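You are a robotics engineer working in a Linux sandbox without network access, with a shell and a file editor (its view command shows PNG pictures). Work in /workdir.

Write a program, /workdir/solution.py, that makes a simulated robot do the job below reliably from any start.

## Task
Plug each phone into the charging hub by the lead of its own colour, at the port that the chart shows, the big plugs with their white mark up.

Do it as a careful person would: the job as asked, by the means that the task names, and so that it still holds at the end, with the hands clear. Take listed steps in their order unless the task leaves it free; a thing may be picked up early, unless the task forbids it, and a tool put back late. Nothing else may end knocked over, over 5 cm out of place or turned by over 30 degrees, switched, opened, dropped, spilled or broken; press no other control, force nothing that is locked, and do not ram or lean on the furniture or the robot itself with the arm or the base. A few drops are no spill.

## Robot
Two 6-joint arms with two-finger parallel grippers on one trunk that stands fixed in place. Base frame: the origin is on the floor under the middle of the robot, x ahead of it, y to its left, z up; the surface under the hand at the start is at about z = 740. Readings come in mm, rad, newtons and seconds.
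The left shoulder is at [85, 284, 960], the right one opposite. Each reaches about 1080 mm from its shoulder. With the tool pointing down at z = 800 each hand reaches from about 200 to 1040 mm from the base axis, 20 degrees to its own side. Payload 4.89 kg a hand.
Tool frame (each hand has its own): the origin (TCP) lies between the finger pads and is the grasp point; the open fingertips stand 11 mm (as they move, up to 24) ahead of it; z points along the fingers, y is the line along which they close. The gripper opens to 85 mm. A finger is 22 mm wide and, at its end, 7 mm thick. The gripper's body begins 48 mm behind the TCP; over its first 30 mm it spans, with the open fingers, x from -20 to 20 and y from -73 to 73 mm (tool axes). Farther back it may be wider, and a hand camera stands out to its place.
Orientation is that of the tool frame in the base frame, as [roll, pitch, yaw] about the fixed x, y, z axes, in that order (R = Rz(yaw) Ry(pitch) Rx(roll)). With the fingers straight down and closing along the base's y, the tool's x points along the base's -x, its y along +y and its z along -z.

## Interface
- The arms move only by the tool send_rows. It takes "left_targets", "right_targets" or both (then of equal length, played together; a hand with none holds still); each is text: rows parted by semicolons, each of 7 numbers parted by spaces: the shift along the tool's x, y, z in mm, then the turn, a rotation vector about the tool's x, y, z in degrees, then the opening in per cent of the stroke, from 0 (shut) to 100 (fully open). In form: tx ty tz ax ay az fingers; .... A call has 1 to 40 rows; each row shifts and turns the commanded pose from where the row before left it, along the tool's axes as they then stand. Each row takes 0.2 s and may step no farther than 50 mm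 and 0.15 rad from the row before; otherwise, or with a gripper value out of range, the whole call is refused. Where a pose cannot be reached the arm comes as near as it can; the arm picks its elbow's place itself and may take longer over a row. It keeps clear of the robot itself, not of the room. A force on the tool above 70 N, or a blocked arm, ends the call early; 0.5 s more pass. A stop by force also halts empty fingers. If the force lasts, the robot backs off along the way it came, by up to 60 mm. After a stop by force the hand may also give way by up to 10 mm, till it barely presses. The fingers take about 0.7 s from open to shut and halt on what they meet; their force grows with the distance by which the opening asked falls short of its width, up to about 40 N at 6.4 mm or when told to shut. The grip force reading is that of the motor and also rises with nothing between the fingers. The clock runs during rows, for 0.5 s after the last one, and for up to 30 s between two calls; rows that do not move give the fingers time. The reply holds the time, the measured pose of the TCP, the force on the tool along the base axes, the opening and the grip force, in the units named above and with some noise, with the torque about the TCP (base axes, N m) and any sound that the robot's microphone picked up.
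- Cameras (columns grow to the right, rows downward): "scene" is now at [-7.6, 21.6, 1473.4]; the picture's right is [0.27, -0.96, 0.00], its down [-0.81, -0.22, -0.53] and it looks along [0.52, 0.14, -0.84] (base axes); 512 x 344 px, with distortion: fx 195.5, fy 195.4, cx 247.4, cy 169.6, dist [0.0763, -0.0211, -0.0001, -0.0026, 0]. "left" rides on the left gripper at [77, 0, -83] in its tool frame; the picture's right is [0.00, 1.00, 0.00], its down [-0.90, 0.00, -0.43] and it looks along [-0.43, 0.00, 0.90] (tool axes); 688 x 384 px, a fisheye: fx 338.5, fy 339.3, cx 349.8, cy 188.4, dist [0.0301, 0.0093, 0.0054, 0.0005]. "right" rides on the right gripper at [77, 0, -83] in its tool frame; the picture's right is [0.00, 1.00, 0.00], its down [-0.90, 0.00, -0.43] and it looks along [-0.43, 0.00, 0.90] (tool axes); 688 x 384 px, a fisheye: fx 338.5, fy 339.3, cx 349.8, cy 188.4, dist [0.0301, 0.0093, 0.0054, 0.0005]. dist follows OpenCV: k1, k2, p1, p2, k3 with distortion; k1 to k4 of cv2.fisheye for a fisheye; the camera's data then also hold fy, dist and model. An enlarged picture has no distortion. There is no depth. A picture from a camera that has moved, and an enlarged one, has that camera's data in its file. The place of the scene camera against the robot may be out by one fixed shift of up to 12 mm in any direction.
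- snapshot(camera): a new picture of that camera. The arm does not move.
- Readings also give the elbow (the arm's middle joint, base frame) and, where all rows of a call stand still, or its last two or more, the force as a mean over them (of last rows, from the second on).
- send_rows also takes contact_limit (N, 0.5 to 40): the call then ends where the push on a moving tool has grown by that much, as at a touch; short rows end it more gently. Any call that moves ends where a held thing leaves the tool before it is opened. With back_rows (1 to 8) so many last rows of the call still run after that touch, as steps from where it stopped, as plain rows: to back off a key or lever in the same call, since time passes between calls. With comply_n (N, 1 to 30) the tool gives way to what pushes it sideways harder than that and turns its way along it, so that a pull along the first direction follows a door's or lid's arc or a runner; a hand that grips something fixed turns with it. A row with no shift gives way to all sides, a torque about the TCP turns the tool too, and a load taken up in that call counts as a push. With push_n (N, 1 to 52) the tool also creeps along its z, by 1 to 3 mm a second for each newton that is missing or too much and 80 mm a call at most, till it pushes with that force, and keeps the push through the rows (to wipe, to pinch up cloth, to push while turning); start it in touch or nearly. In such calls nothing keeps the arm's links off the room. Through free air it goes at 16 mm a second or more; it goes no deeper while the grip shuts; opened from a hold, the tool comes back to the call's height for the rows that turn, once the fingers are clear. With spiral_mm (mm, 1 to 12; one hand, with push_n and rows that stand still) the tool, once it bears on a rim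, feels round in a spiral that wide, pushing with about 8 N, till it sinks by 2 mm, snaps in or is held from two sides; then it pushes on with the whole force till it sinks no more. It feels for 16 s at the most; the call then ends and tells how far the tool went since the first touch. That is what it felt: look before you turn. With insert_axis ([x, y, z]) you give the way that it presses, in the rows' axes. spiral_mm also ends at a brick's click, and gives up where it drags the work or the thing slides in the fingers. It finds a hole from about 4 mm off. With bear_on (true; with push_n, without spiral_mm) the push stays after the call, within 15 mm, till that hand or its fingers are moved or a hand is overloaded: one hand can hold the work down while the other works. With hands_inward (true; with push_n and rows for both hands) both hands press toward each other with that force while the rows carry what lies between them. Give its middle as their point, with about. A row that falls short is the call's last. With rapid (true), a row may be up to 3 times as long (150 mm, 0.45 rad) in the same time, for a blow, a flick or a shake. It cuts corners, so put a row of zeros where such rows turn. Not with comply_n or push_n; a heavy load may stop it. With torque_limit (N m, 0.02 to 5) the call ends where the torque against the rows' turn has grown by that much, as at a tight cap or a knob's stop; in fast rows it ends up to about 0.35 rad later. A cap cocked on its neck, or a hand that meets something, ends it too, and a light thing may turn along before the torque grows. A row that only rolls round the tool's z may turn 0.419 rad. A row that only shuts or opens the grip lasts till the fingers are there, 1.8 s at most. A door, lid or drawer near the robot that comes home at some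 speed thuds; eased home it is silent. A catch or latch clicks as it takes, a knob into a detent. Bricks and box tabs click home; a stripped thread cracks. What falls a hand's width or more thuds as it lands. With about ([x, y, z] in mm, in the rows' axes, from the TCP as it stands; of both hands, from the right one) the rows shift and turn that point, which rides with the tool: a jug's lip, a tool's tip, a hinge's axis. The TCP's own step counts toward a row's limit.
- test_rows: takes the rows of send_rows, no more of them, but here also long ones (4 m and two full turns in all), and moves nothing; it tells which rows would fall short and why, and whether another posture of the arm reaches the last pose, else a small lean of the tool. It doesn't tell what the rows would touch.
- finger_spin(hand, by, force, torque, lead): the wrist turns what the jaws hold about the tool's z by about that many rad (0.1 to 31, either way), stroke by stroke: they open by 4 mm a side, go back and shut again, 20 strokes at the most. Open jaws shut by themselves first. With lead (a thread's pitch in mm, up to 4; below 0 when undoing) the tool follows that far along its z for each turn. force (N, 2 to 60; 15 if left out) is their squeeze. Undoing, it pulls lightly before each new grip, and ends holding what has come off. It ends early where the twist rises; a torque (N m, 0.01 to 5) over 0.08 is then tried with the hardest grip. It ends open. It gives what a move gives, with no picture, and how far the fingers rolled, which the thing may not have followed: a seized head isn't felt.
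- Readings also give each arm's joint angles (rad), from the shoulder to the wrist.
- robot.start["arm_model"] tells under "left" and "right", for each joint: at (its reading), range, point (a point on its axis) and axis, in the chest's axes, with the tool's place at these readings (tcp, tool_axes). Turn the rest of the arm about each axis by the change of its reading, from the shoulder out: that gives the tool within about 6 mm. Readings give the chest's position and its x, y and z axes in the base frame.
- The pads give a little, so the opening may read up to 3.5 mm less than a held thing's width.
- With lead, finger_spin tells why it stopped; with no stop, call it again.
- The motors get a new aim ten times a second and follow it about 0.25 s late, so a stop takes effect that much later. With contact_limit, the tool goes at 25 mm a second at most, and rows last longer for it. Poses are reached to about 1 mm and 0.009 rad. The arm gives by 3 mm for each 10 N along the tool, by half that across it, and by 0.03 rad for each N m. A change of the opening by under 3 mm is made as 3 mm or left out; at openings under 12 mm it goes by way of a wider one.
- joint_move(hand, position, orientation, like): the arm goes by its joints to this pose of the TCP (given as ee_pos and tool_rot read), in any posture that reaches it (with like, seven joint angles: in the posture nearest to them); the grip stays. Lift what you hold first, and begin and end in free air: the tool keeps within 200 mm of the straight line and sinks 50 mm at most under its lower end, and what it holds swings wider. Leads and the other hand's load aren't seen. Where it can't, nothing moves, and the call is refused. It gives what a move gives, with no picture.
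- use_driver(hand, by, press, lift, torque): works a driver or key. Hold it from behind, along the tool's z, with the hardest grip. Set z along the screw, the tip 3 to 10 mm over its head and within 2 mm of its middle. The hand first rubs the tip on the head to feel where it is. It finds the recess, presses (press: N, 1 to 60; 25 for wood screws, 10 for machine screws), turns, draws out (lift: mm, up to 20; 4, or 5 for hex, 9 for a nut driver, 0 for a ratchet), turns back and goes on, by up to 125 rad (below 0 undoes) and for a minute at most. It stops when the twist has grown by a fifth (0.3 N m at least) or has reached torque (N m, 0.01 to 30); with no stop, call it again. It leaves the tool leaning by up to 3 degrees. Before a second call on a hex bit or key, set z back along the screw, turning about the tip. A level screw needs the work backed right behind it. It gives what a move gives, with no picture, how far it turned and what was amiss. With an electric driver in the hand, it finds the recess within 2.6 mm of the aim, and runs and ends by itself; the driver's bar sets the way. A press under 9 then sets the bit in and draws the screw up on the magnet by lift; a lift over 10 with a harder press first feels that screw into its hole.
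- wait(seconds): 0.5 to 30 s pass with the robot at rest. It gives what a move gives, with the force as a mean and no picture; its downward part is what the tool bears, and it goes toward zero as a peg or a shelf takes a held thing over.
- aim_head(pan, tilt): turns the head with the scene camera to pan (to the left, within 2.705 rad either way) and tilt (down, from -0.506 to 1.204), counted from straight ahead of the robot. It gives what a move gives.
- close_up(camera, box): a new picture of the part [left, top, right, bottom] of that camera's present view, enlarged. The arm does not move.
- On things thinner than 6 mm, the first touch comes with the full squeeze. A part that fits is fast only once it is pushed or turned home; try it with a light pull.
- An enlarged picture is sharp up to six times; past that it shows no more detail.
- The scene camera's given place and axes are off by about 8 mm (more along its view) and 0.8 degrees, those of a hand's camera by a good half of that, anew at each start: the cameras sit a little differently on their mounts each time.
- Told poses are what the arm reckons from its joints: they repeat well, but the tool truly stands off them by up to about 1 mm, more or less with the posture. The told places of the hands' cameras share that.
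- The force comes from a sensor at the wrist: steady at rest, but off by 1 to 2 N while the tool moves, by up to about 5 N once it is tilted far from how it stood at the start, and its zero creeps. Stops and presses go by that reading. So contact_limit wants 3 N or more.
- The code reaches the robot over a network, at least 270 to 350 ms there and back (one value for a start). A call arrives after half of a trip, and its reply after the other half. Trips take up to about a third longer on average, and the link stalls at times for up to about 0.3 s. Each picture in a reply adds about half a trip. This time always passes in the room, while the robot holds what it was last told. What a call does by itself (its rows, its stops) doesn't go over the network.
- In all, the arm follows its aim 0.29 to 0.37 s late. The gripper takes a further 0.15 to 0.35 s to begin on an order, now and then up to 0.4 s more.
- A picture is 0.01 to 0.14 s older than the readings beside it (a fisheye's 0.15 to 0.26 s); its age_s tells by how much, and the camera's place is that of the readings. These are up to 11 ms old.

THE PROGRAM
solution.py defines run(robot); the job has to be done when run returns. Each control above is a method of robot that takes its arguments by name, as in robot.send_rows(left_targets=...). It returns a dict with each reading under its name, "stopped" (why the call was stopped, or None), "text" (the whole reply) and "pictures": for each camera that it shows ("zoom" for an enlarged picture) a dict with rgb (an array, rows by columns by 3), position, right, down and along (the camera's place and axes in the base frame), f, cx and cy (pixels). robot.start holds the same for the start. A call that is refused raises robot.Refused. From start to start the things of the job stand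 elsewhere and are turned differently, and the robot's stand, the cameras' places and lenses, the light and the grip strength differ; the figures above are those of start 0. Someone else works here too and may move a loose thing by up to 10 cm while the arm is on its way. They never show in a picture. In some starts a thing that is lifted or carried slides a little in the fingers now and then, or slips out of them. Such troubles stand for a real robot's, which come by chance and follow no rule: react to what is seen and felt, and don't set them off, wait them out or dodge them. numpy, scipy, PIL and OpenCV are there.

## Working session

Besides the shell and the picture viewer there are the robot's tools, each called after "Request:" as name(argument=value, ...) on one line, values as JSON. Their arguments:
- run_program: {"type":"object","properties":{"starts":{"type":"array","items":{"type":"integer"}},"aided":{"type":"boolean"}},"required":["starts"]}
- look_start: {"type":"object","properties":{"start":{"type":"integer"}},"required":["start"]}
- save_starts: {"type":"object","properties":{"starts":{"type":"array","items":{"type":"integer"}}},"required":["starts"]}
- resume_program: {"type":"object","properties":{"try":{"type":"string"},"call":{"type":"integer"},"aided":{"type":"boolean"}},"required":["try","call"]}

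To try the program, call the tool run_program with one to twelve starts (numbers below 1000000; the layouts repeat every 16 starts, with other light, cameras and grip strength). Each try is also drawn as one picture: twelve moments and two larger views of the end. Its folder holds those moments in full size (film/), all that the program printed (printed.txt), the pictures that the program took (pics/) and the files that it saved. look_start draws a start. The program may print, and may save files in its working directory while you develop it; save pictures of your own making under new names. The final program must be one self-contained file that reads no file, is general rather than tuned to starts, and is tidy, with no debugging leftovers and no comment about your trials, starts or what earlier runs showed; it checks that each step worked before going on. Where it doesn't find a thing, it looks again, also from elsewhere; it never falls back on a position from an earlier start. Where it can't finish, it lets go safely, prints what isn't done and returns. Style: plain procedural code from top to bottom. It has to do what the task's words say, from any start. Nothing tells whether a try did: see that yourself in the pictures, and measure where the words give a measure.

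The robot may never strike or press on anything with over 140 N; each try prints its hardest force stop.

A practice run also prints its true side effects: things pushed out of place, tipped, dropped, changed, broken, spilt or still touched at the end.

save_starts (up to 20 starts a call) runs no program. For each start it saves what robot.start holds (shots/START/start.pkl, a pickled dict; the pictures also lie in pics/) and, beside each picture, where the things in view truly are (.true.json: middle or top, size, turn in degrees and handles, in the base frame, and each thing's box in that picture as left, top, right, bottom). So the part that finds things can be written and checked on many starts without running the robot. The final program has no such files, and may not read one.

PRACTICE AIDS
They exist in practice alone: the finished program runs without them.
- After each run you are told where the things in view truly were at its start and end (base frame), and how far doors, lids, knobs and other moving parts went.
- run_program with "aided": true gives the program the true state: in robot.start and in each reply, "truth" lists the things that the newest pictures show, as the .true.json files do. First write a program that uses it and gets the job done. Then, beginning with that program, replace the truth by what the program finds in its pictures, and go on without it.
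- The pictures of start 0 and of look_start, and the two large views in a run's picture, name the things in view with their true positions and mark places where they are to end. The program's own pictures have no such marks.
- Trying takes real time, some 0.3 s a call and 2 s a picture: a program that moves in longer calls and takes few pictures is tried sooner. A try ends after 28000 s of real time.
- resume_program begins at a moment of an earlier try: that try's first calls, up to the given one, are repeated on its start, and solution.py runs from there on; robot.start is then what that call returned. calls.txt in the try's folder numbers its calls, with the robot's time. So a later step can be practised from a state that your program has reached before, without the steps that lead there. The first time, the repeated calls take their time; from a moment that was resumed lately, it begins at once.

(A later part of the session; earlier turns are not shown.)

```bash
cd /workdir && cat src/f_find.py src/g_work.py src/z_dev.py
```

```text
# ---------------------------------------------------------------- finding the loose plugs

def seated_pose(socket, kind):
    return nudged(socket, [-PLUGS[kind]["half"][0], 0, 0, 0, 0, 0])


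def short_of_home(socket, kind, pose):
    """How far a plug that stands in the socket has still to go; None if it is not in the socket."""
    offset, axes = chained(inverse(seated_pose(socket, kind)), pose)
    inside = -offset[0] < PLUGS[kind]["tongue"] and np.linalg.norm(offset[1:]) < 3 and axes.trace() > 2.9
    return -offset[0] if inside else None


def loose_kinds(job, colour):
    return [kind for kind in PLUGS if (colour, kind) not in job["seated"]]


def mate_of(plug):
    return plug[0], MATE[plug[1]]


def survey(job, hand):
    """Map the leads on the mat from above, and note where the loose plugs lie."""
    row = job["row"]
    plane, grid = nudged(row, [-175, -30, 4.5, 0, 0, 0]), grid_of(190, 470, 1.0)
    labels, free, white = (np.zeros(grid.shape[:2], np.uint8) for _ in range(3))
    fixed = [from_frame(row, box_corners([1, -420, 0], [150, 420, PHONE_TOP + 2]))]
    fixed += [from_frame(seated_pose(job["sockets"][plug], plug[1]), box_corners([-18, -11, -6], [14, 11, 6]))
              for plug in job["seated"]]
    aside = SURVEY_SHIFTS[job["searches"] % len(SURVEY_SHIFTS)]
    put_camera(job, hand, from_frame(row, [-170, 30 * SIDE[hand] - 20, 450]) + aside, pitch=-15)
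    for left in (290, -290, 0):
        view = look(job, hand, from_frame(plane, [0, left, 0]), 215)
        for piece in fixed:
            cv2.fillConvexPoly(view["labels"], cv2.convexHull(np.int32(project(view, piece))), 0)
        pale = np.uint8(view["rgb"].min(axis=2) > 0.7 * view["rgb"].max(axis=2))
        for whole, image in ((labels, view["labels"]), (free, view["mat"]), (white, pale)):
            part, covered = flattened(view, image, plane, grid)
            whole[covered] = part[covered]
    job["map"] = plane, grid, labels, cv2.morphologyEx(free, cv2.MORPH_CLOSE, np.ones((3, 3)))
    known, job["loose"] = job["loose"], {}
    for colour in COLOURS:
        kinds = loose_kinds(job, colour)
        spots = spot_plugs(labels, colour, plane, grid, len(kinds) + 2) if kinds else []
        spots.sort(key=lambda spot: 0.2 * sum(np.linalg.norm(spot[1][0] - miss) < 15 for miss in job["missed"]) - spot[0])
        poses = [pose for _, pose in spots[:len(kinds)]]
        likeness = np.zeros((len(poses), len(kinds)))
        for (i, pose), (j, kind) in product(enumerate(poses), enumerate(kinds)):
            x, y, _ = np.moveaxis(abs(to_frame(pose, from_frame(plane, grid))), -1, 0)
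            marked = white[(x < 7) & (y < 6)].sum() > 15
            stayed = (colour, kind) in known and np.linalg.norm((known[colour, kind][0] - pose[0])[:2]) < 15
            likeness[i, j] = 2 * (marked == (kind == "big")) + 3 * stayed
        for i, j in zip(*linear_sum_assignment(-likeness)):
            job["loose"][colour, kinds[j]] = poses[i]
    for plug in job["pushed"] - {*job["seated"], *job["loose"]}:
        job["loose"][plug] = seated_pose(job["sockets"][plug], plug[1])


def inspect(job, hand, colour, near):
    """Look closely at the plug near a pose. Gives its kind, its pose and a wider view from above, or None."""
    across = near[1][:, 1] * (1 if near[1][:, 1] @ [-1, 0.3 * SIDE[hand], 0] > 0 else -1)
    put_camera(job, hand, near[0] + 200 * UP, pitch=-14)
    above, around = look(job, hand, near[0], 50), look(job, hand, from_frame(near, [-45, 0, 0]), 115)
    for aside in (100 * across, -80 * across, -90 * near[1][:, 0]):
        put_camera(job, hand, near[0] + 190 * UP + aside, pitch=-14 - max(aside[0], 0) / 8)
        found = measure_plug([above, look(job, hand, near[0], 50)], colour, loose_kinds(job, colour), near[0])
        if found:
            return *found, around
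    job["missed"].append(near[0])
    return None


def is_seated(job, hand, plug):
    """Whether the plug is seen to sit all the way in its socket."""
    home = seated_pose(job["measured"].get((hand, plug), job["sockets"][plug]), plug[1])
    for aside in (0, 45, -45):
        put_camera(job, hand, from_frame(home, [-12, aside, 175]), pitch=-10)
        view = look(job, hand, from_frame(home, [-6, 0, 0]), 36)
        face = from_frame(home, box_corners([PLUGS[plug[1]]["half"][0] - 0.5, -40, -10], [60, 40, 10]))
        outline = outline_near(view, plug[0], home[0], [face])
        if len(outline) > 40:
            pose, explained = fit_plug([view], [outline], plug[1], home, [3, 2, 1, 2, 2, 3])
            if explained > 30:
                return -to_frame(home, pose[0])[0] < SEATED_GAP and (plug[1] == "small" or mark_shows(view, pose))
    return False


# ---------------------------------------------------------------- where to take hold and where to lay down

def hits_row(job, hold, opening):
    """Whether the links above the fingers would meet the hub, a phone or a seated plug."""
    if to_frame(job["row"], from_frame(level(hold), grid_of(12, opening / 2 + 26, 2.0)))[..., 0].max() > -2:
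        return True
    fingers = from_frame(level(hold), grid_of(12, opening / 2 + 16, 2.0))
    return any((abs(to_frame(job["sockets"][plug], fingers)[..., :2]) < [34, 9]).all(axis=-1).any() for plug in job["seated"])


def body_holds(kind, pose):
    """Ways to take a plug by its body: by its sides, or by its faces where it stands on edge."""
    yaw, pitch, roll = angles_of(pose[1])
    on_edge = 33 < abs(roll) < 147
    turn = 90 * np.sign(roll) if on_edge else 180 * round(roll / 180)
    lean = np.clip(roll - turn, -12, 12) * (abs(roll - turn) > 5)
    axes = axes_of(yaw, np.clip(pitch, -25, 25), lean)
    span = 2 * abs(to_frame((pose[0], axes), from_frame(pose, plug_pieces(kind)[0]))).max(axis=0)
    ready = turn == 0 and abs(pitch) < 30
    return [{"pose": (from_frame(pose, [along, 0, 0]), axes), "opening": span[1] + play, "depth": span[2] / 2 + 2.5,
             "width": 2 * PLUGS[kind]["half"][2 if on_edge else 1], "turn": turn, "back": -along, "ready": ready and -9 < along < 0}
            for alongs in ((-GRIP_BACK[kind], -4.5, -6.5, -8.5), (2, -12, 7, -16, 12, 16))
            for play in (7, 4.5) for along in alongs]


def choose_hold(job, plug, pose, view, behind):
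    """The best way to take the plug: no other cord under or between the fingers, and this far back if it can be."""
    colour, kind = plug
    size = pixel_size(view, pose[0])
    itself = np.zeros_like(view["labels"])
    for piece in plug_pieces(kind)[:2]:
        cv2.fillConvexPoly(itself, cv2.convexHull(np.int32(project(view, from_frame(pose, piece)))), 1)
    itself = cv2.dilate(itself, np.ones((2 * int(1.5 / size) + 1,) * 2)) & (view["labels"] == LABEL[colour])
    grid = grid_of(100, 100, 0.5) - [55, 0, 0]
    labels, _ = flattened(view, np.where(itself, 0, view["labels"]).astype(np.uint8), level(pose), grid)
    points, own = from_frame(level(pose), grid[labels > 0]), labels[labels > 0] == LABEL[colour]
    strand = follow_cord(points[own], 0.25, pose, 160)
    on_strand = cdist(points, [from_frame(level(pose), [-21, 0, 0])] + [place[0] for place, _ in strand]).min(axis=1) < 5
    others = points[~(own & on_strand)]
    holds = body_holds(kind, pose)
    holds += [{"pose": place, "opening": 14.0, "depth": to_frame(job["row"], place[0])[2] + 3, "width": None, "turn": 0,
               "back": 25 + 4 * i, "ready": False} for i, (place, shows) in enumerate(strand[:-4]) if shows]
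    ahead, aside, _ = to_frame(level(pose), others).T
    tip = PLUGS[kind]["half"][0] + PLUGS[kind]["tongue"]
    for hold in holds:
        x, y, _ = to_frame(level(hold["pose"]), others).T
        covered = (abs(x) < FINGER_WIDTH / 2 + 1) & (abs(y) < hold["opening"] / 2 + FINGER_THICKNESS + 0.5)
        refusals = sum(np.linalg.norm(hold["pose"][0] - spot) < 5 for spot in job["refused"].get(plug, []))
        hold["cost"] = (max(covered.sum() / 4 - 6, 0) + 40 * refusals + 30 * (hold["back"] < behind)
                        + 0.2 * max(hold["back"] - max(behind, 60), 0)
                        + 1000 * (hits_row(job, hold["pose"], hold["opening"]) or not in_reach(hold["pose"][0])))
        over = (x > 0) & (ahead < tip + 4) & (abs(aside) < PLUGS[kind]["half"][1] + 3)
        hold["back_out"] = min(tip + 12 - ahead[over].min(), 70) if over.sum() > 20 else 0.0
    return min(holds, key=lambda hold: hold["cost"])


def room_at(job, room, pose):
    """The least value that a map has along a plug in this pose."""
    plane, grid = job["map"][:2]
    pixels = grid[0, 0, :2] - to_frame(plane, from_frame(pose, [[-14, 0, 0], [0, 0, 0], [14, 0, 0]]))[:, :2]
    return map_coordinates(room, pixels.T, order=1).min()


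def free_place(job, plug, start, mates):
    """A clear place on the mat for a plug, on its own side of its mate's places and within the cord's reach.

    A lead lies untwisted with its big plug to the left of its small one. Gives the cost and the pose, or None.
    """
    plane, grid, _, free = job["map"]
    free = free | (np.linalg.norm(from_frame(plane, grid) - start, axis=-1) < 17)
    room = cv2.distanceTransform(np.pad(np.uint8(free), 1), cv2.DIST_L2, 5)[1:-1, 1:-1]
    side = 1 if plug[1] == "big" else -1
    best = None
    for x, y in product(range(-230, -89, 10), range(-440, 381, 10)):
        point = from_frame(job["row"], [x, y, PLUGS[plug[1]]["half"][2]])
        apart = [to_frame((mate, job["row"][1]), point) for mate in mates]
        if any(side * offset[1] < 50 or np.linalg.norm(offset) > 290 for offset in apart) or not in_reach(start, point):
            continue
        pose = point, job["row"][1] @ axes_of(side * np.clip((abs(apart[0][1]) - 90) * 0.35, 0, 70))
        cost = 12 * max(30 - room_at(job, room, pose), 0) + 0.3 * np.linalg.norm(point - start)
        cost += max(-170 - x, 0) + 0.5 * max(np.linalg.norm(apart[0]) - 220, 0)
        if best is None or cost < best[0]:
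            best = cost, pose
    return best

# ---------------------------------------------------------------- gripping and plugging in

def rise(job, hand):
    move(job, hand, [nudged(job["aim"][hand], [0, 0, -24, 0, 0, 0])], step=8, rest=0)
    move(job, hand, [raised(job["aim"][hand], job["row"][0][2] + TRAVEL_HEIGHT + TIP_AHEAD)], step=20, rest=0)


def let_go(job, hand):
    """Take the load off the arm, open the fingers a little and rise."""
    move(job, hand, [tool_pose(job["readings"], hand)], step=4, rest=1)
    move(job, hand, [], max(job["readings"][hand + "_width"] + 7, 14), rest=5)
    rise(job, hand)


def grip(job, hand, plug, pose, hold):
    """Take the lead as the hold says. Gives the plug's pose in the tool frame, or None."""
    place = hold["pose"]
    if not travel(job, hand, tool_at(place, -34), hold["opening"]):
        return None
    if hold["width"]:
        view = look(job, hand, pose[0], 34)
        seen = measure_held(view, *plug, tool_pose(job["readings"], hand), hold["opening"], pose)
        if seen is None or np.linalg.norm(seen[0] - pose[0]) > 4:
            return None
        place, pose = (place[0] + seen[0] - pose[0], place[1]), (seen[0], pose[1])
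    if not move(job, hand, [tool_at(place, hold["depth"] - 13)], step=12, rest=0, contact_limit=4):
        move(job, hand, [tool_at(place, hold["depth"])], step=2.5, rest=0, contact_limit=3.5)
    move(job, hand, [nudged(job["aim"][hand], [0, 0, -0.6, 0, 0, 0])], rest=1)
    depth = TIP_AHEAD - to_frame(place, tool_pose(job["readings"], hand)[0])[2]
    if depth < (1.0 if hold["ready"] else -1.5):
        job["refused"].setdefault(plug, []).append(place[0])
        rise(job, hand)
        return None
    move(job, hand, [], 0, rest=7)
    width = job["readings"][hand + "_width"]
    if not (abs(width - hold["width"]) < 1.6 if hold["width"] else 1.5 < width < 8):
        job["refused"].setdefault(plug, []).append(place[0])
        let_go(job, hand)
        return None
    held = chained(inverse(tool_pose(job["readings"], hand)), pose)
    if not hold["width"]:
        return held
    return held[0] * [1, 0, 1], FINGERS_DOWN @ axes_of(0, angles_of(pose[1])[1] - angles_of(place[1])[1], hold["turn"])


def carry(job, hand, goal, back_out, height=CARRY_HEIGHT):
    """Carry what is held over the leads till the tool is at the goal. Gives the reason if it was stopped.

    A plug that lies under a cord is first drawn out backward.
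    """
    height += job["row"][0][2] + TIP_AHEAD
    start = job["aim"][hand]
    back = start[0] + 1.5 * UP + back_out * unit(start[1][:, 0] * [1, 1, 0]), start[1]
    return move(job, hand, [back, raised(back, height), raised(goal, height), goal], step=20, contact_limit=8)


def still_held(job, hand, width):
    return abs(job["readings"][hand + "_width"] - width) < 2


def lay_down(job, hand, plug, held, place, back_out, height):
    """Lay the held plug on a place, turned as far toward lying flat as the tool can lean, and let go."""
    roll = angles_of(FINGERS_DOWN @ held[1])[2]
    if plug[1] == "small":
        roll = wrapped(2 * roll) / 2
    if abs(roll) > 135:
        lean = 78 if job["tries"][plug] % 4 < 2 else -78
    else:
        lean = -np.clip(roll, -55, 55) * (abs(roll) > 25)
    axes = place[1] @ axes_of(roll=lean) @ axes_of(-angles_of(FINGERS_DOWN @ held[1])[0]) @ FINGERS_DOWN
    goal = place[0] - axes @ held[0], axes
    stop = carry(job, hand, (goal[0] + (9 + 0.5 * abs(lean)) * UP, axes), back_out, height)
    if stop:
        here = job["aim"][hand]
        goal = np.array([*here[0][:2], goal[0][2]]), here[1]
    move(job, hand, [goal], step=4, rest=0, contact_limit=3.5)
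    move(job, hand, [(job["aim"][hand][0] + (0.5 + 0.08 * abs(lean)) * UP, job["aim"][hand][1])], rest=1)
    let_go(job, hand)


def held_pose(job, hand, plug, held):
    """The held plug's pose in the tool frame as the camera shows it now; None if it cannot be plugged in so."""
    tool = tool_pose(job["readings"], hand)
    expected = chained(tool, held)
    view = look(job, hand, from_frame(expected, [-3, 0, 0]), 30)
    pose = measure_held(view, *plug, tool, job["readings"][hand + "_width"], expected)
    if pose is None or plug[1] == "big" and not mark_shows(view, pose):
        return None
    point, axes = chained(inverse(tool), pose)
    pitch = angles_of(FINGERS_DOWN @ axes)[1]
    if PLUGS[plug[1]]["half"][0] - point[0] < FINGER_WIDTH / 2 + 1 or abs(pitch) > 15:
        return None
    return point, FINGERS_DOWN @ axes_of(pitch=pitch)


def tool_for(plug, held, socket, depth, aside=(0, 0)):
    """The tool's pose with the held plug's tip this deep in the socket."""
    tip = PLUGS[plug[1]]["half"][0] + PLUGS[plug[1]]["tongue"]
    return chained(nudged(socket, [depth - tip, *aside, 0, 0, 0]), inverse(held))


def line_up(job, hand, plug, held, socket, aside):
    """Bring the held plug's tip just before its socket. Gives the aim that makes up for the arm's error."""
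    before = tool_for(plug, held, socket, -3, aside)
    move(job, hand, [before], step=6)
    aside = aside + 0.7 * ((before[0] - tool_pose(job["readings"], hand)[0]) @ socket[1])[1:]
    move(job, hand, [tool_for(plug, held, socket, -2, aside)], rest=0)
    return aside


def push_home(job, hand, plug, held, socket, aside=(0, 0)):
    """Push the held plug into its socket, gently at first. Tells whether it went home."""
    tongue = PLUGS[plug[1]]["tongue"]
    job["heard"].discard("snap")
    job["pushed"].add(plug)
    for force, least in ((14, 0.8), (26, 2.5), (38, tongue - 1)):
        move(job, hand, [tool_for(plug, held, socket, tongue + 3 + 0.35 * force, aside)], step=1.2, rest=1, contact_limit=force)
        depth = (tool_pose(job["readings"], hand)[0] - tool_for(plug, held, socket, 0)[0]) @ socket[1][:, 0]
        if "snap" in job["heard"]:
            return True
        if depth < least:
            move(job, hand, [tool_for(plug, held, socket, -14, aside)], step=3)
            return False
    return True


def plug_in(job, hand, plug, held, socket, back_out):
    """Carry the held plug to its socket and push it home. Tells whether it went home."""
    width = job["readings"][hand + "_width"]
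    if carry(job, hand, tool_for(plug, held, socket, -14), back_out):
        return False
    for aside in AIMS:
        held = still_held(job, hand, width) and held_pose(job, hand, plug, held)
        if not held:
            return False
        if push_home(job, hand, plug, held, socket, line_up(job, hand, plug, held, socket, np.array(aside))):
            return True
    return False


def mate_places(job, plug):
    mate = mate_of(plug)
    if mate in job["seated"]:
        return [job["sockets"][mate][0]]
    return [job["loose"].get(mate, job["sockets"][mate])[0]]


def handle(job, plug, place=None, height=CARRY_HEIGHT, behind=-np.inf):
    """Take up a plug and plug it in, or lay it on the place if one is given. Gives the hand that did it.

    A plug that cannot be taken in a way fit for plugging in is laid on a clear place instead.
    """
    near = job["loose"][plug]
    hand = best_hand(job, near, place or job["sockets"][plug])
    socket = None if place else measure_socket(job, hand, plug)
    found = inspect(job, hand, plug[0], near)
    if found is None:
        return hand
    kind, pose, view = found
    if kind != plug[1]:
        job["loose"][plug] = job["loose"].get(mate_of(plug), job["sockets"][plug])
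        job["loose"][mate_of(plug)] = pose
        return hand
    short = short_of_home(socket or job["sockets"][plug], kind, pose)
    if short is not None and short < SEATED_GAP:
        job["seated"][plug] = hand
        return hand
    hold = choose_hold(job, plug, pose, view, behind)
    job["unchecked"] = set(job["seated"])
    held = grip(job, hand, plug, pose, hold)
    if held is None:
        return hand
    width = job["readings"][hand + "_width"]
    if socket and hold["ready"]:
        if short and push_home(job, hand, plug, held, socket) or plug_in(job, hand, plug, held, socket, hold["back_out"]):
            let_go(job, hand)
            if is_seated(job, hand, plug):
                job["seated"][plug] = hand
            return hand
        hold["back_out"] = 0.0
    if still_held(job, hand, width):
        place = place or (free_place(job, plug, pose[0], mate_places(job, plug)) or (0, pose))[1]
        lay_down(job, hand, plug, held, place, hold["back_out"] * (height > DRAW_HEIGHT), height)
    else:
        let_go(job, hand)
    return hand

# ================= development tail
import time as _time, pickle as _pickle, traceback as _tb
np.set_printoptions(precision=1, suppress=True, linewidth=200)
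_LOG = open("dev.txt", "w")
_J = {}
def _p(*a):
    t = _J["job"]["readings"]["time"] if "job" in _J else 0
    print("%6.1f" % t, *a, file=_LOG, flush=True)
def _fmt(x):
    if isinstance(x, tuple) and len(x) == 2 and isinstance(x[1], np.ndarray) and x[1].shape == (3, 3):
        ax = x[1] if x[1][2, 2] > -0.3 or x[1][1, 1] < 0 else FINGERS_DOWN @ x[1]
        p = x[0] if abs(x[0][2]) < 100 or "job" not in _J else to_frame(_J["job"]["row"], x[0])
        return "<%s %s>" % (p, np.array(angles_of(ax)))
    if isinstance(x, dict):
        return "{..}" if "rgb" in x or "robot" in x else "{" + ", ".join("%s:%s" % (_fmt(k), _fmt(v)) for k, v in x.items()) + "}"
    if isinstance(x, (tuple, list)):
        return "(" + " ".join(_fmt(i) for i in x) + ")"
    if isinstance(x, float):
        return "%.2f" % x
    if isinstance(x, np.ndarray) and x.size > 12:
        return "[..]"
    return str(x)
def _wrap(name, pre=False):
    if name not in globals():
        return
    f = globals()[name]
    def g(*a, **k):
        if pre:
            _p(">>", name, _fmt(a[1:]))
        r = f(*a, **k)
        _p("  ", name, _fmt([x for x in a if isinstance(x, str) or isinstance(x, tuple) and isinstance(x[0], str)]), "->", _fmt(r))
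        return r
    globals()[name] = g
for _n in ("measure_socket", "inspect", "grip", "carry", "held_pose", "push_home", "choose_hold", "is_seated", "feel_in", "plug_in"):
    _wrap(_n)
for _n in ("lay_down", "handle"):
    _wrap(_n, True)
_move = move
def move(job, hand, goals, opening=None, **k):
    r = _move(job, hand, goals, opening, **k)
    R = job["readings"]
    if k.get("contact_limit", 0) > 9 or r or opening == 0 or k.get("step", 40) == 6:
        t = tool_pose(R, hand)
        _p("       mv", hand[0], to_frame(job["row"], t[0]), "err", (t[0] - goals[-1][0]) if goals else "", "F", np.array(R[hand + "_ft_force"]), "w", R[hand + "_width"], k.get("contact_limit"), (r or "").replace("the force on the tool changed by as much as was asked; the commanded pose now lies on the row's line, as far along as the tool got", "limit")[:90], [l for l in R["text"].splitlines() if l.startswith("heard")] or "")
    elif "heard" in R["text"]:
        _p("       heard", [l for l in R["text"].splitlines() if l.startswith("heard")])
    return r
_new_job = new_job
def new_job(robot):
    _J["job"] = _new_job(robot)
    _J["n"] = 0; _J["views"] = []
    return _J["job"]
_enlarge = enlarge
def enlarge(job, camera, box):
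    v = _enlarge(job, camera, box)
    _J["views"].append({"cam": camera, "told": v["told"], "pose": v["pose"], "f": v["f"], "centre": v["centre"], "time": job["readings"]["time"],
                        "tool": None if camera == "scene" else tool_pose(job["readings"], camera), "width": job["readings"].get(camera + "_width")})
    _p("       pic", len(_J["views"]) - 1)
    return v
_calibrate = calibrate
def calibrate(job, hand):
    r = _calibrate(job, hand)
    _p("calibrated", hand, np.round(job["mount"][hand], 2).tolist(), job["row"][0], "%.2f" % angles_of(job["row"][1])[0])
    return r
_survey = survey
def survey(job, *a, **k):
    r = _survey(job, *a, **k)
    plane, grid, lab = job["map"][:3]
    im = np.array([[40, 40, 40], [0, 0, 255], [0, 140, 255], [0, 255, 255], [255, 80, 0], [255, 0, 160]], np.uint8)[lab]
    h, w = (np.array(lab.shape) - 1) // 2
    for plug, p in job["loose"].items():
        px = [(int(w - a[1]), int(h - a[0])) for a in to_frame(plane, [p[0], p[0] + p[1][:, 0] * 25])]
        cv2.line(im, px[0], px[1], (255, 255, 255), 1); cv2.putText(im, plug[1][0].upper(), (px[0][0] + 10, px[0][1]), 0, .5, (255, 255, 255))
    for plug in job["seated"]:
        a = to_frame(plane, job["sockets"][plug][0])
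        cv2.putText(im, plug[0][0].upper(), (int(w - a[1]) - 5, 14), 0, .5, (255, 255, 255))
    cv2.putText(im, "%d t=%.0f" % (_J["n"], job["readings"]["time"]), (5, im.shape[0] - 8), 0, .7, (255, 255, 255), 2)
    cv2.imwrite("map_%02d.png" % _J["n"], im)
    _p("survey", _J["n"], " ".join("%s.%s%s" % (k[0][:3], k[1][0], np.r_[to_frame(job["row"], p[0])[:2], angles_of(p[1])[0]].round().astype(int)) for k, p in job["loose"].items()))
    _pickle.dump({k: job[k] for k in ("row", "sockets", "map", "loose", "seated", "tries", "draws") if k != "map"} | {"map": (plane, None, *job["map"][2:])}, open("state_%02d.pkl" % _J["n"], "wb"))
    _J["n"] += 1
    return r
_next_draw = next_draw
def next_draw(job, order, plans):
    _p("plan", "".join(c[0] for c in order), " ".join("%s%s:%s/%d%s" % (k[0][0], k[1][0], ",".join(c[0] + str(n) for c, n in v["need"].items() if n), v["farthest"], v["under"] or "") for k, v in plans.items() if any(v["need"].values())))
    return _next_draw(job, order, plans)
_run = run
def run(robot):
    try:
        _run(robot)
    except Exception:
        _p(_tb.format_exc()); print(_tb.format_exc()[-600:])
    job = _J["job"]
    survey(job, "right")
    park(job, "right")
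    _pickle.dump({"views": _J["views"], **{k: job[k] for k in ("row", "sockets", "mount", "measured", "camera")}}, open("dev.pkl", "wb"))
    print("time", job["readings"]["time"], "seated", len(job["seated"]), "tries", {k[0][:3] + "." + k[1][0]: v for k, v in job["tries"].items() if v > 1}, "draws", sum(job["draws"].values()))
```

```bash
cd /workdir && cat src/b_see.py src/c_plug.py; cat log.sh build.sh; ./build.sh; wc -l solution.py
```

```text
# ---------------------------------------------------------------- pictures

def camera_pose(picture):
    left, _, right = np.linalg.svd(np.array([picture[k] for k in ("right", "down", "along")]).T)
    return np.array(picture["position"], float), left @ right


def view_of(picture, mount):
    """An enlarged picture with its colours evened out and its camera's pose."""
    told = camera_pose(picture)
    rgb = picture["rgb"].astype(np.float32) / 255
    hue, saturation, value = cv2.split(cv2.cvtColor(rgb, cv2.COLOR_RGB2HSV))
    mat = (hue > 100) & (hue < 175) & (saturation > 0.12) & (value > 0.12)
    if mat.mean() > 0.08:
        tint = np.median(rgb[mat], axis=0)
        rgb = rgb * np.clip(MAT_TINT * tint[1] / tint, 0.88, 1.12).astype(np.float32)
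    return {"rgb": rgb, "labels": colour_labels(rgb), "mat": np.uint8(mat), "told": told, "pose": nudged(told, mount),
            "f": picture["f"], "centre": np.array([picture["cx"], picture["cy"]])}


def colour_labels(rgb):
    hue, saturation, value = cv2.split(cv2.cvtColor(cv2.GaussianBlur(rgb, (0, 0), 0.7), cv2.COLOR_RGB2HSV))
    hue = np.where(hue > 330, hue - 360, hue)
    labels = np.zeros(hue.shape, np.uint8)
    for name, (low, high, least) in COLOURS.items():
        mask = (hue >= low) & (hue < high) & (saturation > least) & (value * saturation > 0.09)
        labels[binary_opening(mask, np.ones((2, 2)))] = LABEL[name]
    return labels


def project(view, points):
    local = to_frame(view["pose"], points)
    return local[..., :2] / np.maximum(local[..., 2:], 1.0) * view["f"] + view["centre"]


def pixel_size(view, point):
    return np.linalg.norm(point - view["pose"][0]) / view["f"]


def flattened(view, image, plane, grid):
    """The image as it lies on a plane, and where the view covers that plane."""
    pixels = project(view, from_frame(plane, grid)).astype(np.float32)
    size = np.array(image.shape[1::-1])
    covered = ((pixels >= 0) & (pixels <= size - 1)).all(axis=-1)
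    mode = cv2.INTER_NEAREST if image.dtype == np.uint8 else cv2.INTER_LINEAR
    return cv2.remap(image, pixels[..., 0], pixels[..., 1], mode), covered


def crossing(views, points):
    """The point where the cameras' rays through these points meet, and by how much they miss it."""
    origins = [view["pose"][0] for view in views]
    across = [np.eye(3) - np.outer(unit(p - o), unit(p - o)) for o, p in zip(origins, points)]
    point = np.linalg.solve(sum(across), sum(a @ o for a, o in zip(across, origins)))
    return point, max(np.linalg.norm(a @ (point - o)) for a, o in zip(across, origins))


def best_match(image, pattern):
    """Best correlation of the pattern, and its offset (up, left) from the image's middle in pixels."""
    grain = np.indices(image.shape).sum(axis=0) % 2 * 0.02
    scores = cv2.matchTemplate(np.float32(image + grain), np.float32(pattern), cv2.TM_CCOEFF_NORMED)
    peak = np.array(np.unravel_index(np.argmax(scores), scores.shape))
    offset = (np.array(scores.shape) - 1) / 2 - peak
    for axis, line in enumerate((scores[:, peak[1]], scores[peak[0], :])):
        if 0 < peak[axis] < len(line) - 1:
            before, top, after = line[peak[axis] - 1:peak[axis] + 2]
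            offset[axis] -= 0.5 * (before - after) / min(before - 2 * top + after, -1e-9)
    return float(scores.max()), offset


def find_pattern(view, image, plane, reach, yaws, pattern, step):
    """Slide and turn a pattern over a plane. Gives the best score and the pattern's pose."""
    grid = grid_of(*((np.array(pattern.shape) - 1) / 2 * step + reach), step)
    best = -1.0, plane
    for yaw in yaws:
        turned = nudged(plane, [0, 0, 0, 0, 0, yaw])
        score, offset = best_match(flattened(view, image, turned, grid)[0], pattern)
        if score > best[0]:
            best = score, (from_frame(turned, [*(offset * step), 0]), turned[1])
    return best


# ---------------------------------------------------------------- hub, phones and chart

def find_digits(view, plane, reach, yaws):
    """Pose of the row of five white numbers on the hub's black top, or None."""
    x, y, _ = np.moveaxis(grid_of(18, 92, 2.0), -1, 0)
    pattern = (abs(x) < 12) & (abs((y + PORT_PITCH / 2) % PORT_PITCH - PORT_PITCH / 2) < 8) & (abs(y) < 85)
    white = view["rgb"].min(axis=2)
    blur = 2.5 / pixel_size(view, plane[0])
    pattern = cv2.GaussianBlur(pattern.astype(np.float32), (0, 0), 1.2)
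    score, pose = find_pattern(view, cv2.GaussianBlur(white, (0, 0), blur), plane, np.array(reach), yaws, pattern, 2.0)
    return pose if score > 0.62 else None


def glyph_of(mask):
    box = mask[rows.min():rows.max() + 1, columns.min():columns.max() + 1].astype(np.float32)
    glyph = cv2.GaussianBlur(cv2.resize(box, (20, 28), interpolation=cv2.INTER_AREA), (0, 0), 1.0).ravel()
    return unit(glyph - glyph.mean())


def hub_digits(view, plane):
    """Middle, foot and shape of each number on the hub, from left to right; None unless all five show."""
    grid = grid_of(17, 92, 0.2)
    white, covered = flattened(view, view["rgb"].min(axis=2), plane, grid)
    bright = white > np.percentile(white[covered], [30, 95]).mean()
    _, parts, stats, _ = cv2.connectedComponentsWithStats(bright.astype(np.uint8))
    inside = cv2.erode(covered.astype(np.uint8), np.ones((5, 5)), borderValue=0) > 0
    digits = []
    for part in np.argsort(stats[:, 0]):
        mask = parts == part
        if part and 100 < stats[part, 4] * 0.04 < 400 and inside[mask].all():
            middle = grid[mask].mean(axis=0)
            foot = [grid[mask][:, 0].min(), middle[1], 0]
            digits.append((from_frame(plane, middle), from_frame(plane, foot), glyph_of(mask)))
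    return digits if len(digits) == 5 else None


def fit_mount(views, sightings):
    """The camera's error on its mount that makes all views agree on where the five numbers are."""
    pixels = [project(view, points) for view, points in zip(views, sightings)]

    def misfit(x):
        points = x[6:].reshape(5, 3)
        errors = [x[:3] / 50, x[3:6] / 5, [3 * (np.linalg.norm(points[0] - points[4]) - DIGITS_SPAN)]]
        for view, seen in zip(views, pixels):
            moved = dict(view, pose=nudged(view["told"], x[:6]))
            errors.append((project(moved, points) - seen).ravel() * pixel_size(view, points[2]))
        return np.concatenate(errors)

    fit = least_squares(misfit, np.r_[np.zeros(6), np.mean(sightings, axis=0).ravel()], method="lm")
    return fit.x[:6], fit.x[6:].reshape(5, 3), float(np.sqrt(np.mean(fit.fun ** 2)))


def find_phone(view, colour, row):
    """Pose of the socket in the near end of the phone with a rim of this colour, or None."""
    mask = (view["labels"] == LABEL[colour]).astype(np.float32)
    plane = nudged(row, [PHONE_HALF[0], 0, PHONE_TOP, 0, 0, 0])
    stages = (2.0, 2.0, (70, 430), range(-12, 13, 6)), (0.5, 1.0, (6, 6), np.arange(-4, 4.1, 0.5))
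    for step, blur, reach, yaws in stages:
        x, y, _ = np.moveaxis(abs(grid_of(PHONE_HALF[0] + 6, PHONE_HALF[1] + 6, step)), -1, 0)
        depth = np.hypot(np.maximum(x - PHONE_HALF[0] + 11, 0), np.maximum(y - PHONE_HALF[1] + 11, 0)) - 11
        pattern = np.exp(-0.5 * ((depth + 1.5) / (1 + blur)) ** 2)
        sigma = blur / pixel_size(view, plane[0])
        score, plane = find_pattern(view, cv2.GaussianBlur(mask, (0, 0), sigma), plane, np.array(reach), yaws, pattern, step)
    if score < 0.55:
        return None
    return nudged(plane, [-PHONE_HALF[0], 0, SOCKET_HEIGHT - PHONE_TOP, 0, 0, 0])


def find_rim(view, socket, kind, reach):
    """Where the light rim of an empty socket appears on the socket's face, or None."""
    half_y, half_z = PLUGS[kind]["rim"]
    z, y, _ = np.moveaxis(abs(grid_of(half_z + 1.5, half_y + 1.5, 0.1)), -1, 0)
    pattern = np.exp(-0.5 * (np.maximum(y - half_y, z - half_z) / 0.4) ** 2)
    face = socket[0], socket[1][:, [2, 1, 0]] * [1, 1, -1]
    white = view["rgb"].min(axis=2)
    size = 2 * int(1.2 / pixel_size(view, socket[0])) + 1
    lines = cv2.morphologyEx(white, cv2.MORPH_TOPHAT, np.ones((size, size)))
    score, pose = find_pattern(view, lines, face, np.array([reach, reach]), [0], pattern, 0.1)
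    return pose[0] if score > 0.5 else None


def chart_line(view, colour):
    """The two ends of the chart's straight line of this colour, or None."""
    count, parts = cv2.connectedComponents((view["labels"] == LABEL[colour]).astype(np.uint8))
    white = view["rgb"].min(axis=2)
    best = None
    for part in range(1, count):
        points = np.argwhere(parts == part)[:, ::-1]
        middle = points.mean(axis=0)
        _, spread, directions = np.linalg.svd(points - middle, full_matrices=False)
        if len(points) < 60 or spread[0] < 8 * spread[1]:
            continue
        along = (points - middle) @ directions[0]
        ends = middle + np.outer([along.min(), along.max()], directions[0])
        beside = middle + np.outer([-0.1, 0.1], directions[1]) * np.ptp(along)
        on_paper = map_coordinates(white, beside.T[::-1], order=1).min() > 0.75 * np.percentile(white, 90)
        if on_paper and (best is None or np.ptp(along) > np.linalg.norm(best[1] - best[0])):
            best = ends
    return best


def read_chart(view, glyphs):
    """For each colour, which of the hub's numbers ends its line of the chart; None if unsure."""
    lines = [chart_line(view, colour) for colour in COLOURS]
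    if any(line is None for line in lines):
        return None
    up = np.sign(view["pose"][1][2, 1])
    lines = np.array([line[np.argsort(-up * line[:, 0])] for line in lines])
    column = np.linalg.svd(lines[:, 1] - lines[:, 1].mean(axis=0))[2][0]
    column *= -up * np.sign(column[1])
    grey = view["rgb"].mean(axis=2)
    likeness = []
    for start, end in lines:
        right, down = (end - start) / 300, column * np.linalg.norm(end - start) / 300
        strip = cv2.warpAffine(grey, np.c_[right, down, end - 55 * down], (400, 110),
                               flags=cv2.INTER_CUBIC | cv2.WARP_INVERSE_MAP, borderMode=cv2.BORDER_REPLICATE)
        ink = strip < np.percentile(strip[:, 20:250], [4, 80]).mean()
        _, parts, stats, _ = cv2.connectedComponentsWithStats(ink.astype(np.uint8))
        letters = [i for i, (left, top, width, height, area) in enumerate(stats)
                   if area > 350 and width > 22 and 40 < height < 85 and 0 < top < 110 - height and left + width < 400]
        if len(letters) < 3:
            return None
        likeness.append(np.array(glyphs) @ glyph_of(parts == max(letters, key=lambda i: stats[i, 0])))
    likeness = np.array(likeness)
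    rows, ports = linear_sum_assignment(-likeness)
    if (likeness.argmax(axis=1) != ports).any() or likeness[rows, ports].min() < 0.6:
        return None
    return dict(zip(COLOURS, ports))


# ---------------------------------------------------------------- plugs

def spot_plugs(labels, colour, plane, grid, most):
    """Likely plugs of a colour in a flattened label picture, as (score, pose), the best first."""
    step = grid[0, 0, 0] - grid[1, 0, 0]
    own = labels == LABEL[colour]
    holes, _ = label_parts(binary_fill_holes(own) & ~own)
    own |= (holes > 0) & (np.bincount(holes.ravel())[holes] * step ** 2 < 130)
    evidence = np.float32(np.where(own, 1, np.where(labels > 0, 0, -1)))
    around = grid_of(32, 32, step)
    yaws = np.arange(-180, 180, 10)
    scores = []
    for yaw in yaws:
        x, y, _ = np.moveaxis(around @ axes_of(yaw), -1, 0)
        y = abs(y)
        body = (abs(x) < 11.5) * np.clip(7.5 - y, 0, 3)
        cord = (x < -11.5) & (x > -28) & (y < 2)
        empty = (x > 15) & (x < 22) & (y < 7) | (x > -28) & (x < 15) & (y > np.where(x < -15, 5.5, 10.5)) & (y < 13)
        pattern = 0.55 * body / body.sum() + 0.15 * cord / cord.sum() - 0.3 * empty / empty.sum()
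        scores.append(cv2.filter2D(evidence, -1, np.float32(pattern), borderType=cv2.BORDER_REPLICATE))
    best, turn = np.max(scores, axis=0), np.argmax(scores, axis=0)
    found = []
    while len(found) < most and best.max() > 0.55:
        peak = np.unravel_index(np.argmax(best), best.shape)
        pose = grid[peak], axes_of(yaws[turn[peak]])
        found.append((float(best[peak]), chained(plane, pose)))
        best[(abs(to_frame(pose, grid) + [5, 0, 0]) < [25, 10, 1]).all(axis=-1)] = 0
    return found


def box_corners(low, high):
    return np.array(list(product(*zip(low, high))), float)


def plug_pieces(kind):
    """Points on the convex pieces of a plug: body, sleeve, start of the cord, white mark and tongue."""
    half = PLUGS[kind]["half"]
    a, b = np.radians(np.mgrid[0:91:22.5, 0:91:22.5]).reshape(2, -1)
    corner = half - EDGE_RADIUS + EDGE_RADIUS * np.c_[np.cos(a) * np.cos(b), np.cos(a) * np.sin(b), np.sin(a)]
    body = (corner[:, None] * box_corners([-1] * 3, [1] * 3)).reshape(-1, 3)
    turn = np.radians(np.arange(0, 360, 15))
    rings = [np.c_[np.full(len(turn), -half[0] - behind), radius * np.cos(turn), radius * np.sin(turn)]
             for behind, radius in ((0, SLEEVE[1]), (SLEEVE[0], SLEEVE[2]), (0, CORD_RADIUS), (30, CORD_RADIUS))]
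    mark = box_corners([-MARK_HALF[0], -MARK_HALF[1], half[2]], [*MARK_HALF, half[2] + 0.05])
    blade = np.array(PLUGS[kind]["blade"])
    tongue = box_corners([half[0], *-blade], [half[0] + PLUGS[kind]["tongue"], *blade])
    return body, np.vstack(rings[:2]), np.vstack(rings[2:]), mark, tongue


def outside(view, piece, pixels):
    """How far (mm) each pixel lies outside the outline of a convex piece."""
    corners = project(view, piece)
    hull = corners[cv2.convexHull(np.float32(corners), returnPoints=False)[:, 0]]
    edges = np.roll(hull, -1, axis=0) - hull
    normals = edges[:, ::-1] * [1, -1] / np.maximum(np.linalg.norm(edges, axis=1, keepdims=True), 1e-9)
    beyond = (pixels @ normals.T - (hull @ normals.T).max(axis=0)).max(axis=1)
    return beyond * pixel_size(view, piece.mean(axis=0))


def outline_near(view, colour, point, hidden=()):
    """Pixels on the edge of a colour round a point, but not where another lead or a hiding piece makes that edge."""
    own = np.uint8(view["labels"] == LABEL[colour])
    size = pixel_size(view, point)
    others = np.uint8((view["labels"] > 0) & (own == 0))
    others = cv2.morphologyEx(others, cv2.MORPH_OPEN, np.ones((2 * int(0.6 / size) + 1,) * 2))
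    free = cv2.distanceTransform(1 - others, cv2.DIST_L2, 3) * size > 1.0
    free[[0, -1]] = free[:, [0, -1]] = False
    lines = [line[::max(1, round(OUTLINE_STEP / size)), 0] for line in cv2.findContours(own, cv2.RETR_LIST, cv2.CHAIN_APPROX_NONE)[0]
             if len(line) * size > 12]
    pixels = np.vstack([np.zeros((0, 2), int)] + lines)
    keep = free[pixels[:, 1], pixels[:, 0]] & (np.linalg.norm(pixels - project(view, point), axis=1) * size < 27)
    for piece in hidden:
        keep &= outside(view, piece, pixels) > 0.7
    return sharpened(view, own, pixels[keep], max(3.5, 0.5 / size))


def sharpened(view, mask, pixels, reach):
    """Pixels on the edge of a mask, moved across it to where the colour changes most."""
    smooth = cv2.GaussianBlur(np.float32(mask), (0, 0), 2.5)
    normals = np.stack([slope[pixels[:, 1], pixels[:, 0]] for slope in np.gradient(smooth)[::-1]], axis=1)
    normals /= np.linalg.norm(normals, axis=1, keepdims=True) + 1e-9
    steps = np.linspace(-reach, reach, 15)
    x, y = np.moveaxis(pixels[:, None] + steps[:, None] * normals[:, None], -1, 0)
    colours = np.stack([map_coordinates(channel, [y, x], order=1) for channel in np.moveaxis(view["rgb"], -1, 0)], axis=-1)
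    change = (np.diff(colours, axis=1) ** 2).sum(axis=-1) ** 2 + 1e-12
    return pixels + (change @ (steps[1:] + steps[:-1]) / 2 / change.sum(axis=1))[:, None] * normals


def outline_errors(view, pixels, kind, pieces, pose):
    """How far (mm) the pixels lie outside the coloured part of a plug in this pose."""
    body, sleeve, cord, mark, tongue = (from_frame(pose, piece) for piece in pieces)
    errors = np.min([outside(view, piece, pixels) for piece in (body, sleeve, cord)], axis=0)
    if kind == "big":
        errors = np.maximum(errors, -outside(view, mark, pixels))
    if to_frame(pose, view["pose"][0])[0] > PLUGS[kind]["half"][0]:
        errors = np.maximum(errors, -outside(view, tongue, pixels))
    return errors


def fit_plug(views, outlines, kind, guess, doubt):
    """The plug's pose that fits the outlines best, and how much of them (mm) it explains.

    The doubt tells how far the pose may be from the guess. Each view may be out by a little shift of its own.
    """
    pieces = plug_pieces(kind)
    sizes = [pixel_size(view, guess[0]) for view in views]
    doubt = np.r_[doubt, 0.08, [0.3] * 2 * len(views)]

    def errors(x):
        pose = nudged(guess, x)
        shifts = x[7:].reshape(-1, 2) * (len(views) > 1)
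        return np.concatenate([outline_errors(view, pixels + shift / size, kind, pieces, pose)
                               for view, pixels, shift, size in zip(views, outlines, shifts, sizes)]) - x[6]

    def misfit(x, scale):
        error = errors(x)
        return np.r_[np.sign(error) * np.sqrt(np.log1p((error / scale) ** 2)), 2.5 * x / doubt]

    x = np.zeros(len(doubt))
    for scale in (1.5, 0.5, 0.2):
        x = least_squares(misfit, x, args=(scale,), x_scale=np.minimum(doubt, 5), max_nfev=15, ftol=1e-3).x
    return nudged(guess, x), OUTLINE_STEP * float(np.exp(-0.5 * (errors(x) / 0.15) ** 2).sum())


def mark_shows(view, pose):
    """Whether the white mark is seen where a big plug in this pose has it."""
    top = nudged(pose, [0, 0, PLUGS["big"]["half"][2], 0, 0, 0])
    rgb, _ = flattened(view, view["rgb"], top, grid_of(5, 2, 0.5))
    return (rgb.min(axis=2) > 0.75 * rgb.max(axis=2)).mean() > 0.3 and to_frame(top, view["pose"][0])[2] > 0


def measure_plug(views, colour, kinds, near):
    """Kind and pose of the plug of this colour near a point, from two or more views; None if there is none."""
    plane, grid = (near, np.eye(3)), grid_of(45, 45, 1.0)
    spots = [spot_plugs(flattened(view, view["labels"], plane, grid)[0], colour, plane, grid, 2) for view in views]
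    if not all(spots):
        return None
    poses = [min((pose for _, pose in found), key=lambda pose: np.linalg.norm(pose[0] - near)) for found in spots]
    middle, _ = crossing(views, [pose[0] for pose in poses])
    outlines = [outline_near(view, colour, middle) for view in views]
    if min(map(len, outlines)) < 60:
        return None
    fits = [(*fit_plug(views, outlines, kind, (middle, poses[0][1] @ axes_of(roll=roll)), [20] * 3 + [90] * 3), kind)
            for kind in kinds for roll in (0, 60, -60)]
    pose, explained, kind = max(fits, key=lambda fit: fit[1])
    if explained < 30 * len(views):
        return None
    upright = pose[1][2, 2] > 0 if kind == "small" else any(mark_shows(view, pose) for view in views)
    return kind, pose if upright else nudged(pose, [0, 0, 0, 180, 0, 0])


def measure_held(view, colour, kind, tool, width, expected):
    """Pose of the plug between the pads, from the hand's own camera; None if it is not seen there."""
    fingers = [from_frame(tool, box_corners([-FINGER_WIDTH / 2, side * width / 2, -15],
                                            [FINGER_WIDTH / 2, side * (width / 2 + 15), TIP_AHEAD])) for side in (-1, 1)]
    outline = outline_near(view, colour, expected[0], fingers)
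    if len(outline) < 40:
        return None
    fits = [fit_plug([view], [outline], kind, nudged(expected, [shift, 0, 0, 0, 0, 0]), [1.2, 1.2, 0.9, 1.0, 3.0, 1.5])
            for shift in (0, -3, 3)]
    pose, explained = max(fits, key=lambda fit: fit[1] * (1.1 if fit is fits[0] else 1))
    return pose if explained > 22 else None

# ---------------------------------------------------------------- cords

def follow_cord(points, area, plug_pose, length):
    """Poses on a cord, every 4 mm from its plug's sleeve on and with x toward the plug, and whether it shows there.

    The points are where the cord's colour shows; each stands for this area.
    """
    pose, strand = nudged(level(plug_pose), [-21, 0, 0, 0, 0, 0]), []
    for _ in range(21, length, 4):
        ahead = to_frame(pose, points)
        ahead = ahead[(abs(ahead[:, :2] + [4, 0]) < [2, 5]).all(axis=1)]
        shows = len(ahead) * area > 5
        aside = ahead[:, 1].mean() if shows else 0.0
        pose = nudged(pose, [-4, aside, 0, 0, 0, -5 * aside])
        strand.append((pose, shows))
    return strand


def cord_crossings(labels, points):
    """Where one cord cuts through the picture of another, as (upper colour, lower colour, point)."""
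    crossings = []
    for lower in COLOURS:
        count, parts, stats, _ = cv2.connectedComponentsWithStats(np.uint8(labels == LABEL[lower]))
        pieces = [np.argwhere(parts == part) for part in range(1, count) if stats[part, 4] > 25]
        for one, other in combinations(pieces, 2):
            gaps = cdist(one, other)
            ends = np.unravel_index(gaps.argmin(), gaps.shape)
            line = tuple(np.int32(np.linspace(one[ends[0]], other[ends[1]], 20).round()).T)
            crossings += [(upper, lower, points[line].mean(axis=0)) for upper in COLOURS
                          if upper != lower and gaps.min() < 40 and (labels[line] == LABEL[upper]).sum() > 6]
    return crossings
#!/bin/bash
# compact log: log.sh RUN [from] [to]
awk -v a=${2:-0} -v b=${3:-99999} '$1+0>=a && $1+0<=b' runs/$1/dev.txt | grep -v " pic \|measure_socket.*<\|  handle \| survey \|lay_down.*-> None\|carry.*None\|plug_in\|None  $\|3.5 stopped.*limit" | sed -e 's/stopped in row \([0-9]*\) ([a-z]* hand)/r\1/; s/  */ /g; s/\[ /[/g; s/ \]/]/g; s/\. / /g; s/\.\]/]/g; s/opening/op/; s/depth:[0-9.]*, //; s/{\.\.}//; s/(right (\([a-z]*\) \([a-z]*\)))/R/; s/(left (\([a-z]*\) \([a-z]*\)))/L/; s/choose_hold (([a-z ]*))/hold/' | cut -c1-${4:-190}
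#!/bin/bash
cd /workdir
if [ "$1" = final ]; then cat src/[a-y]_*.py > solution.py; else cat src/[a-z]_*.py > solution.py; fi
python3 -m py_compile solution.py && (python3 -m pyflakes solution.py 2>/dev/null | grep -v redefinition; wc -l solution.py)
1433 solution.py
1433 solution.py
```

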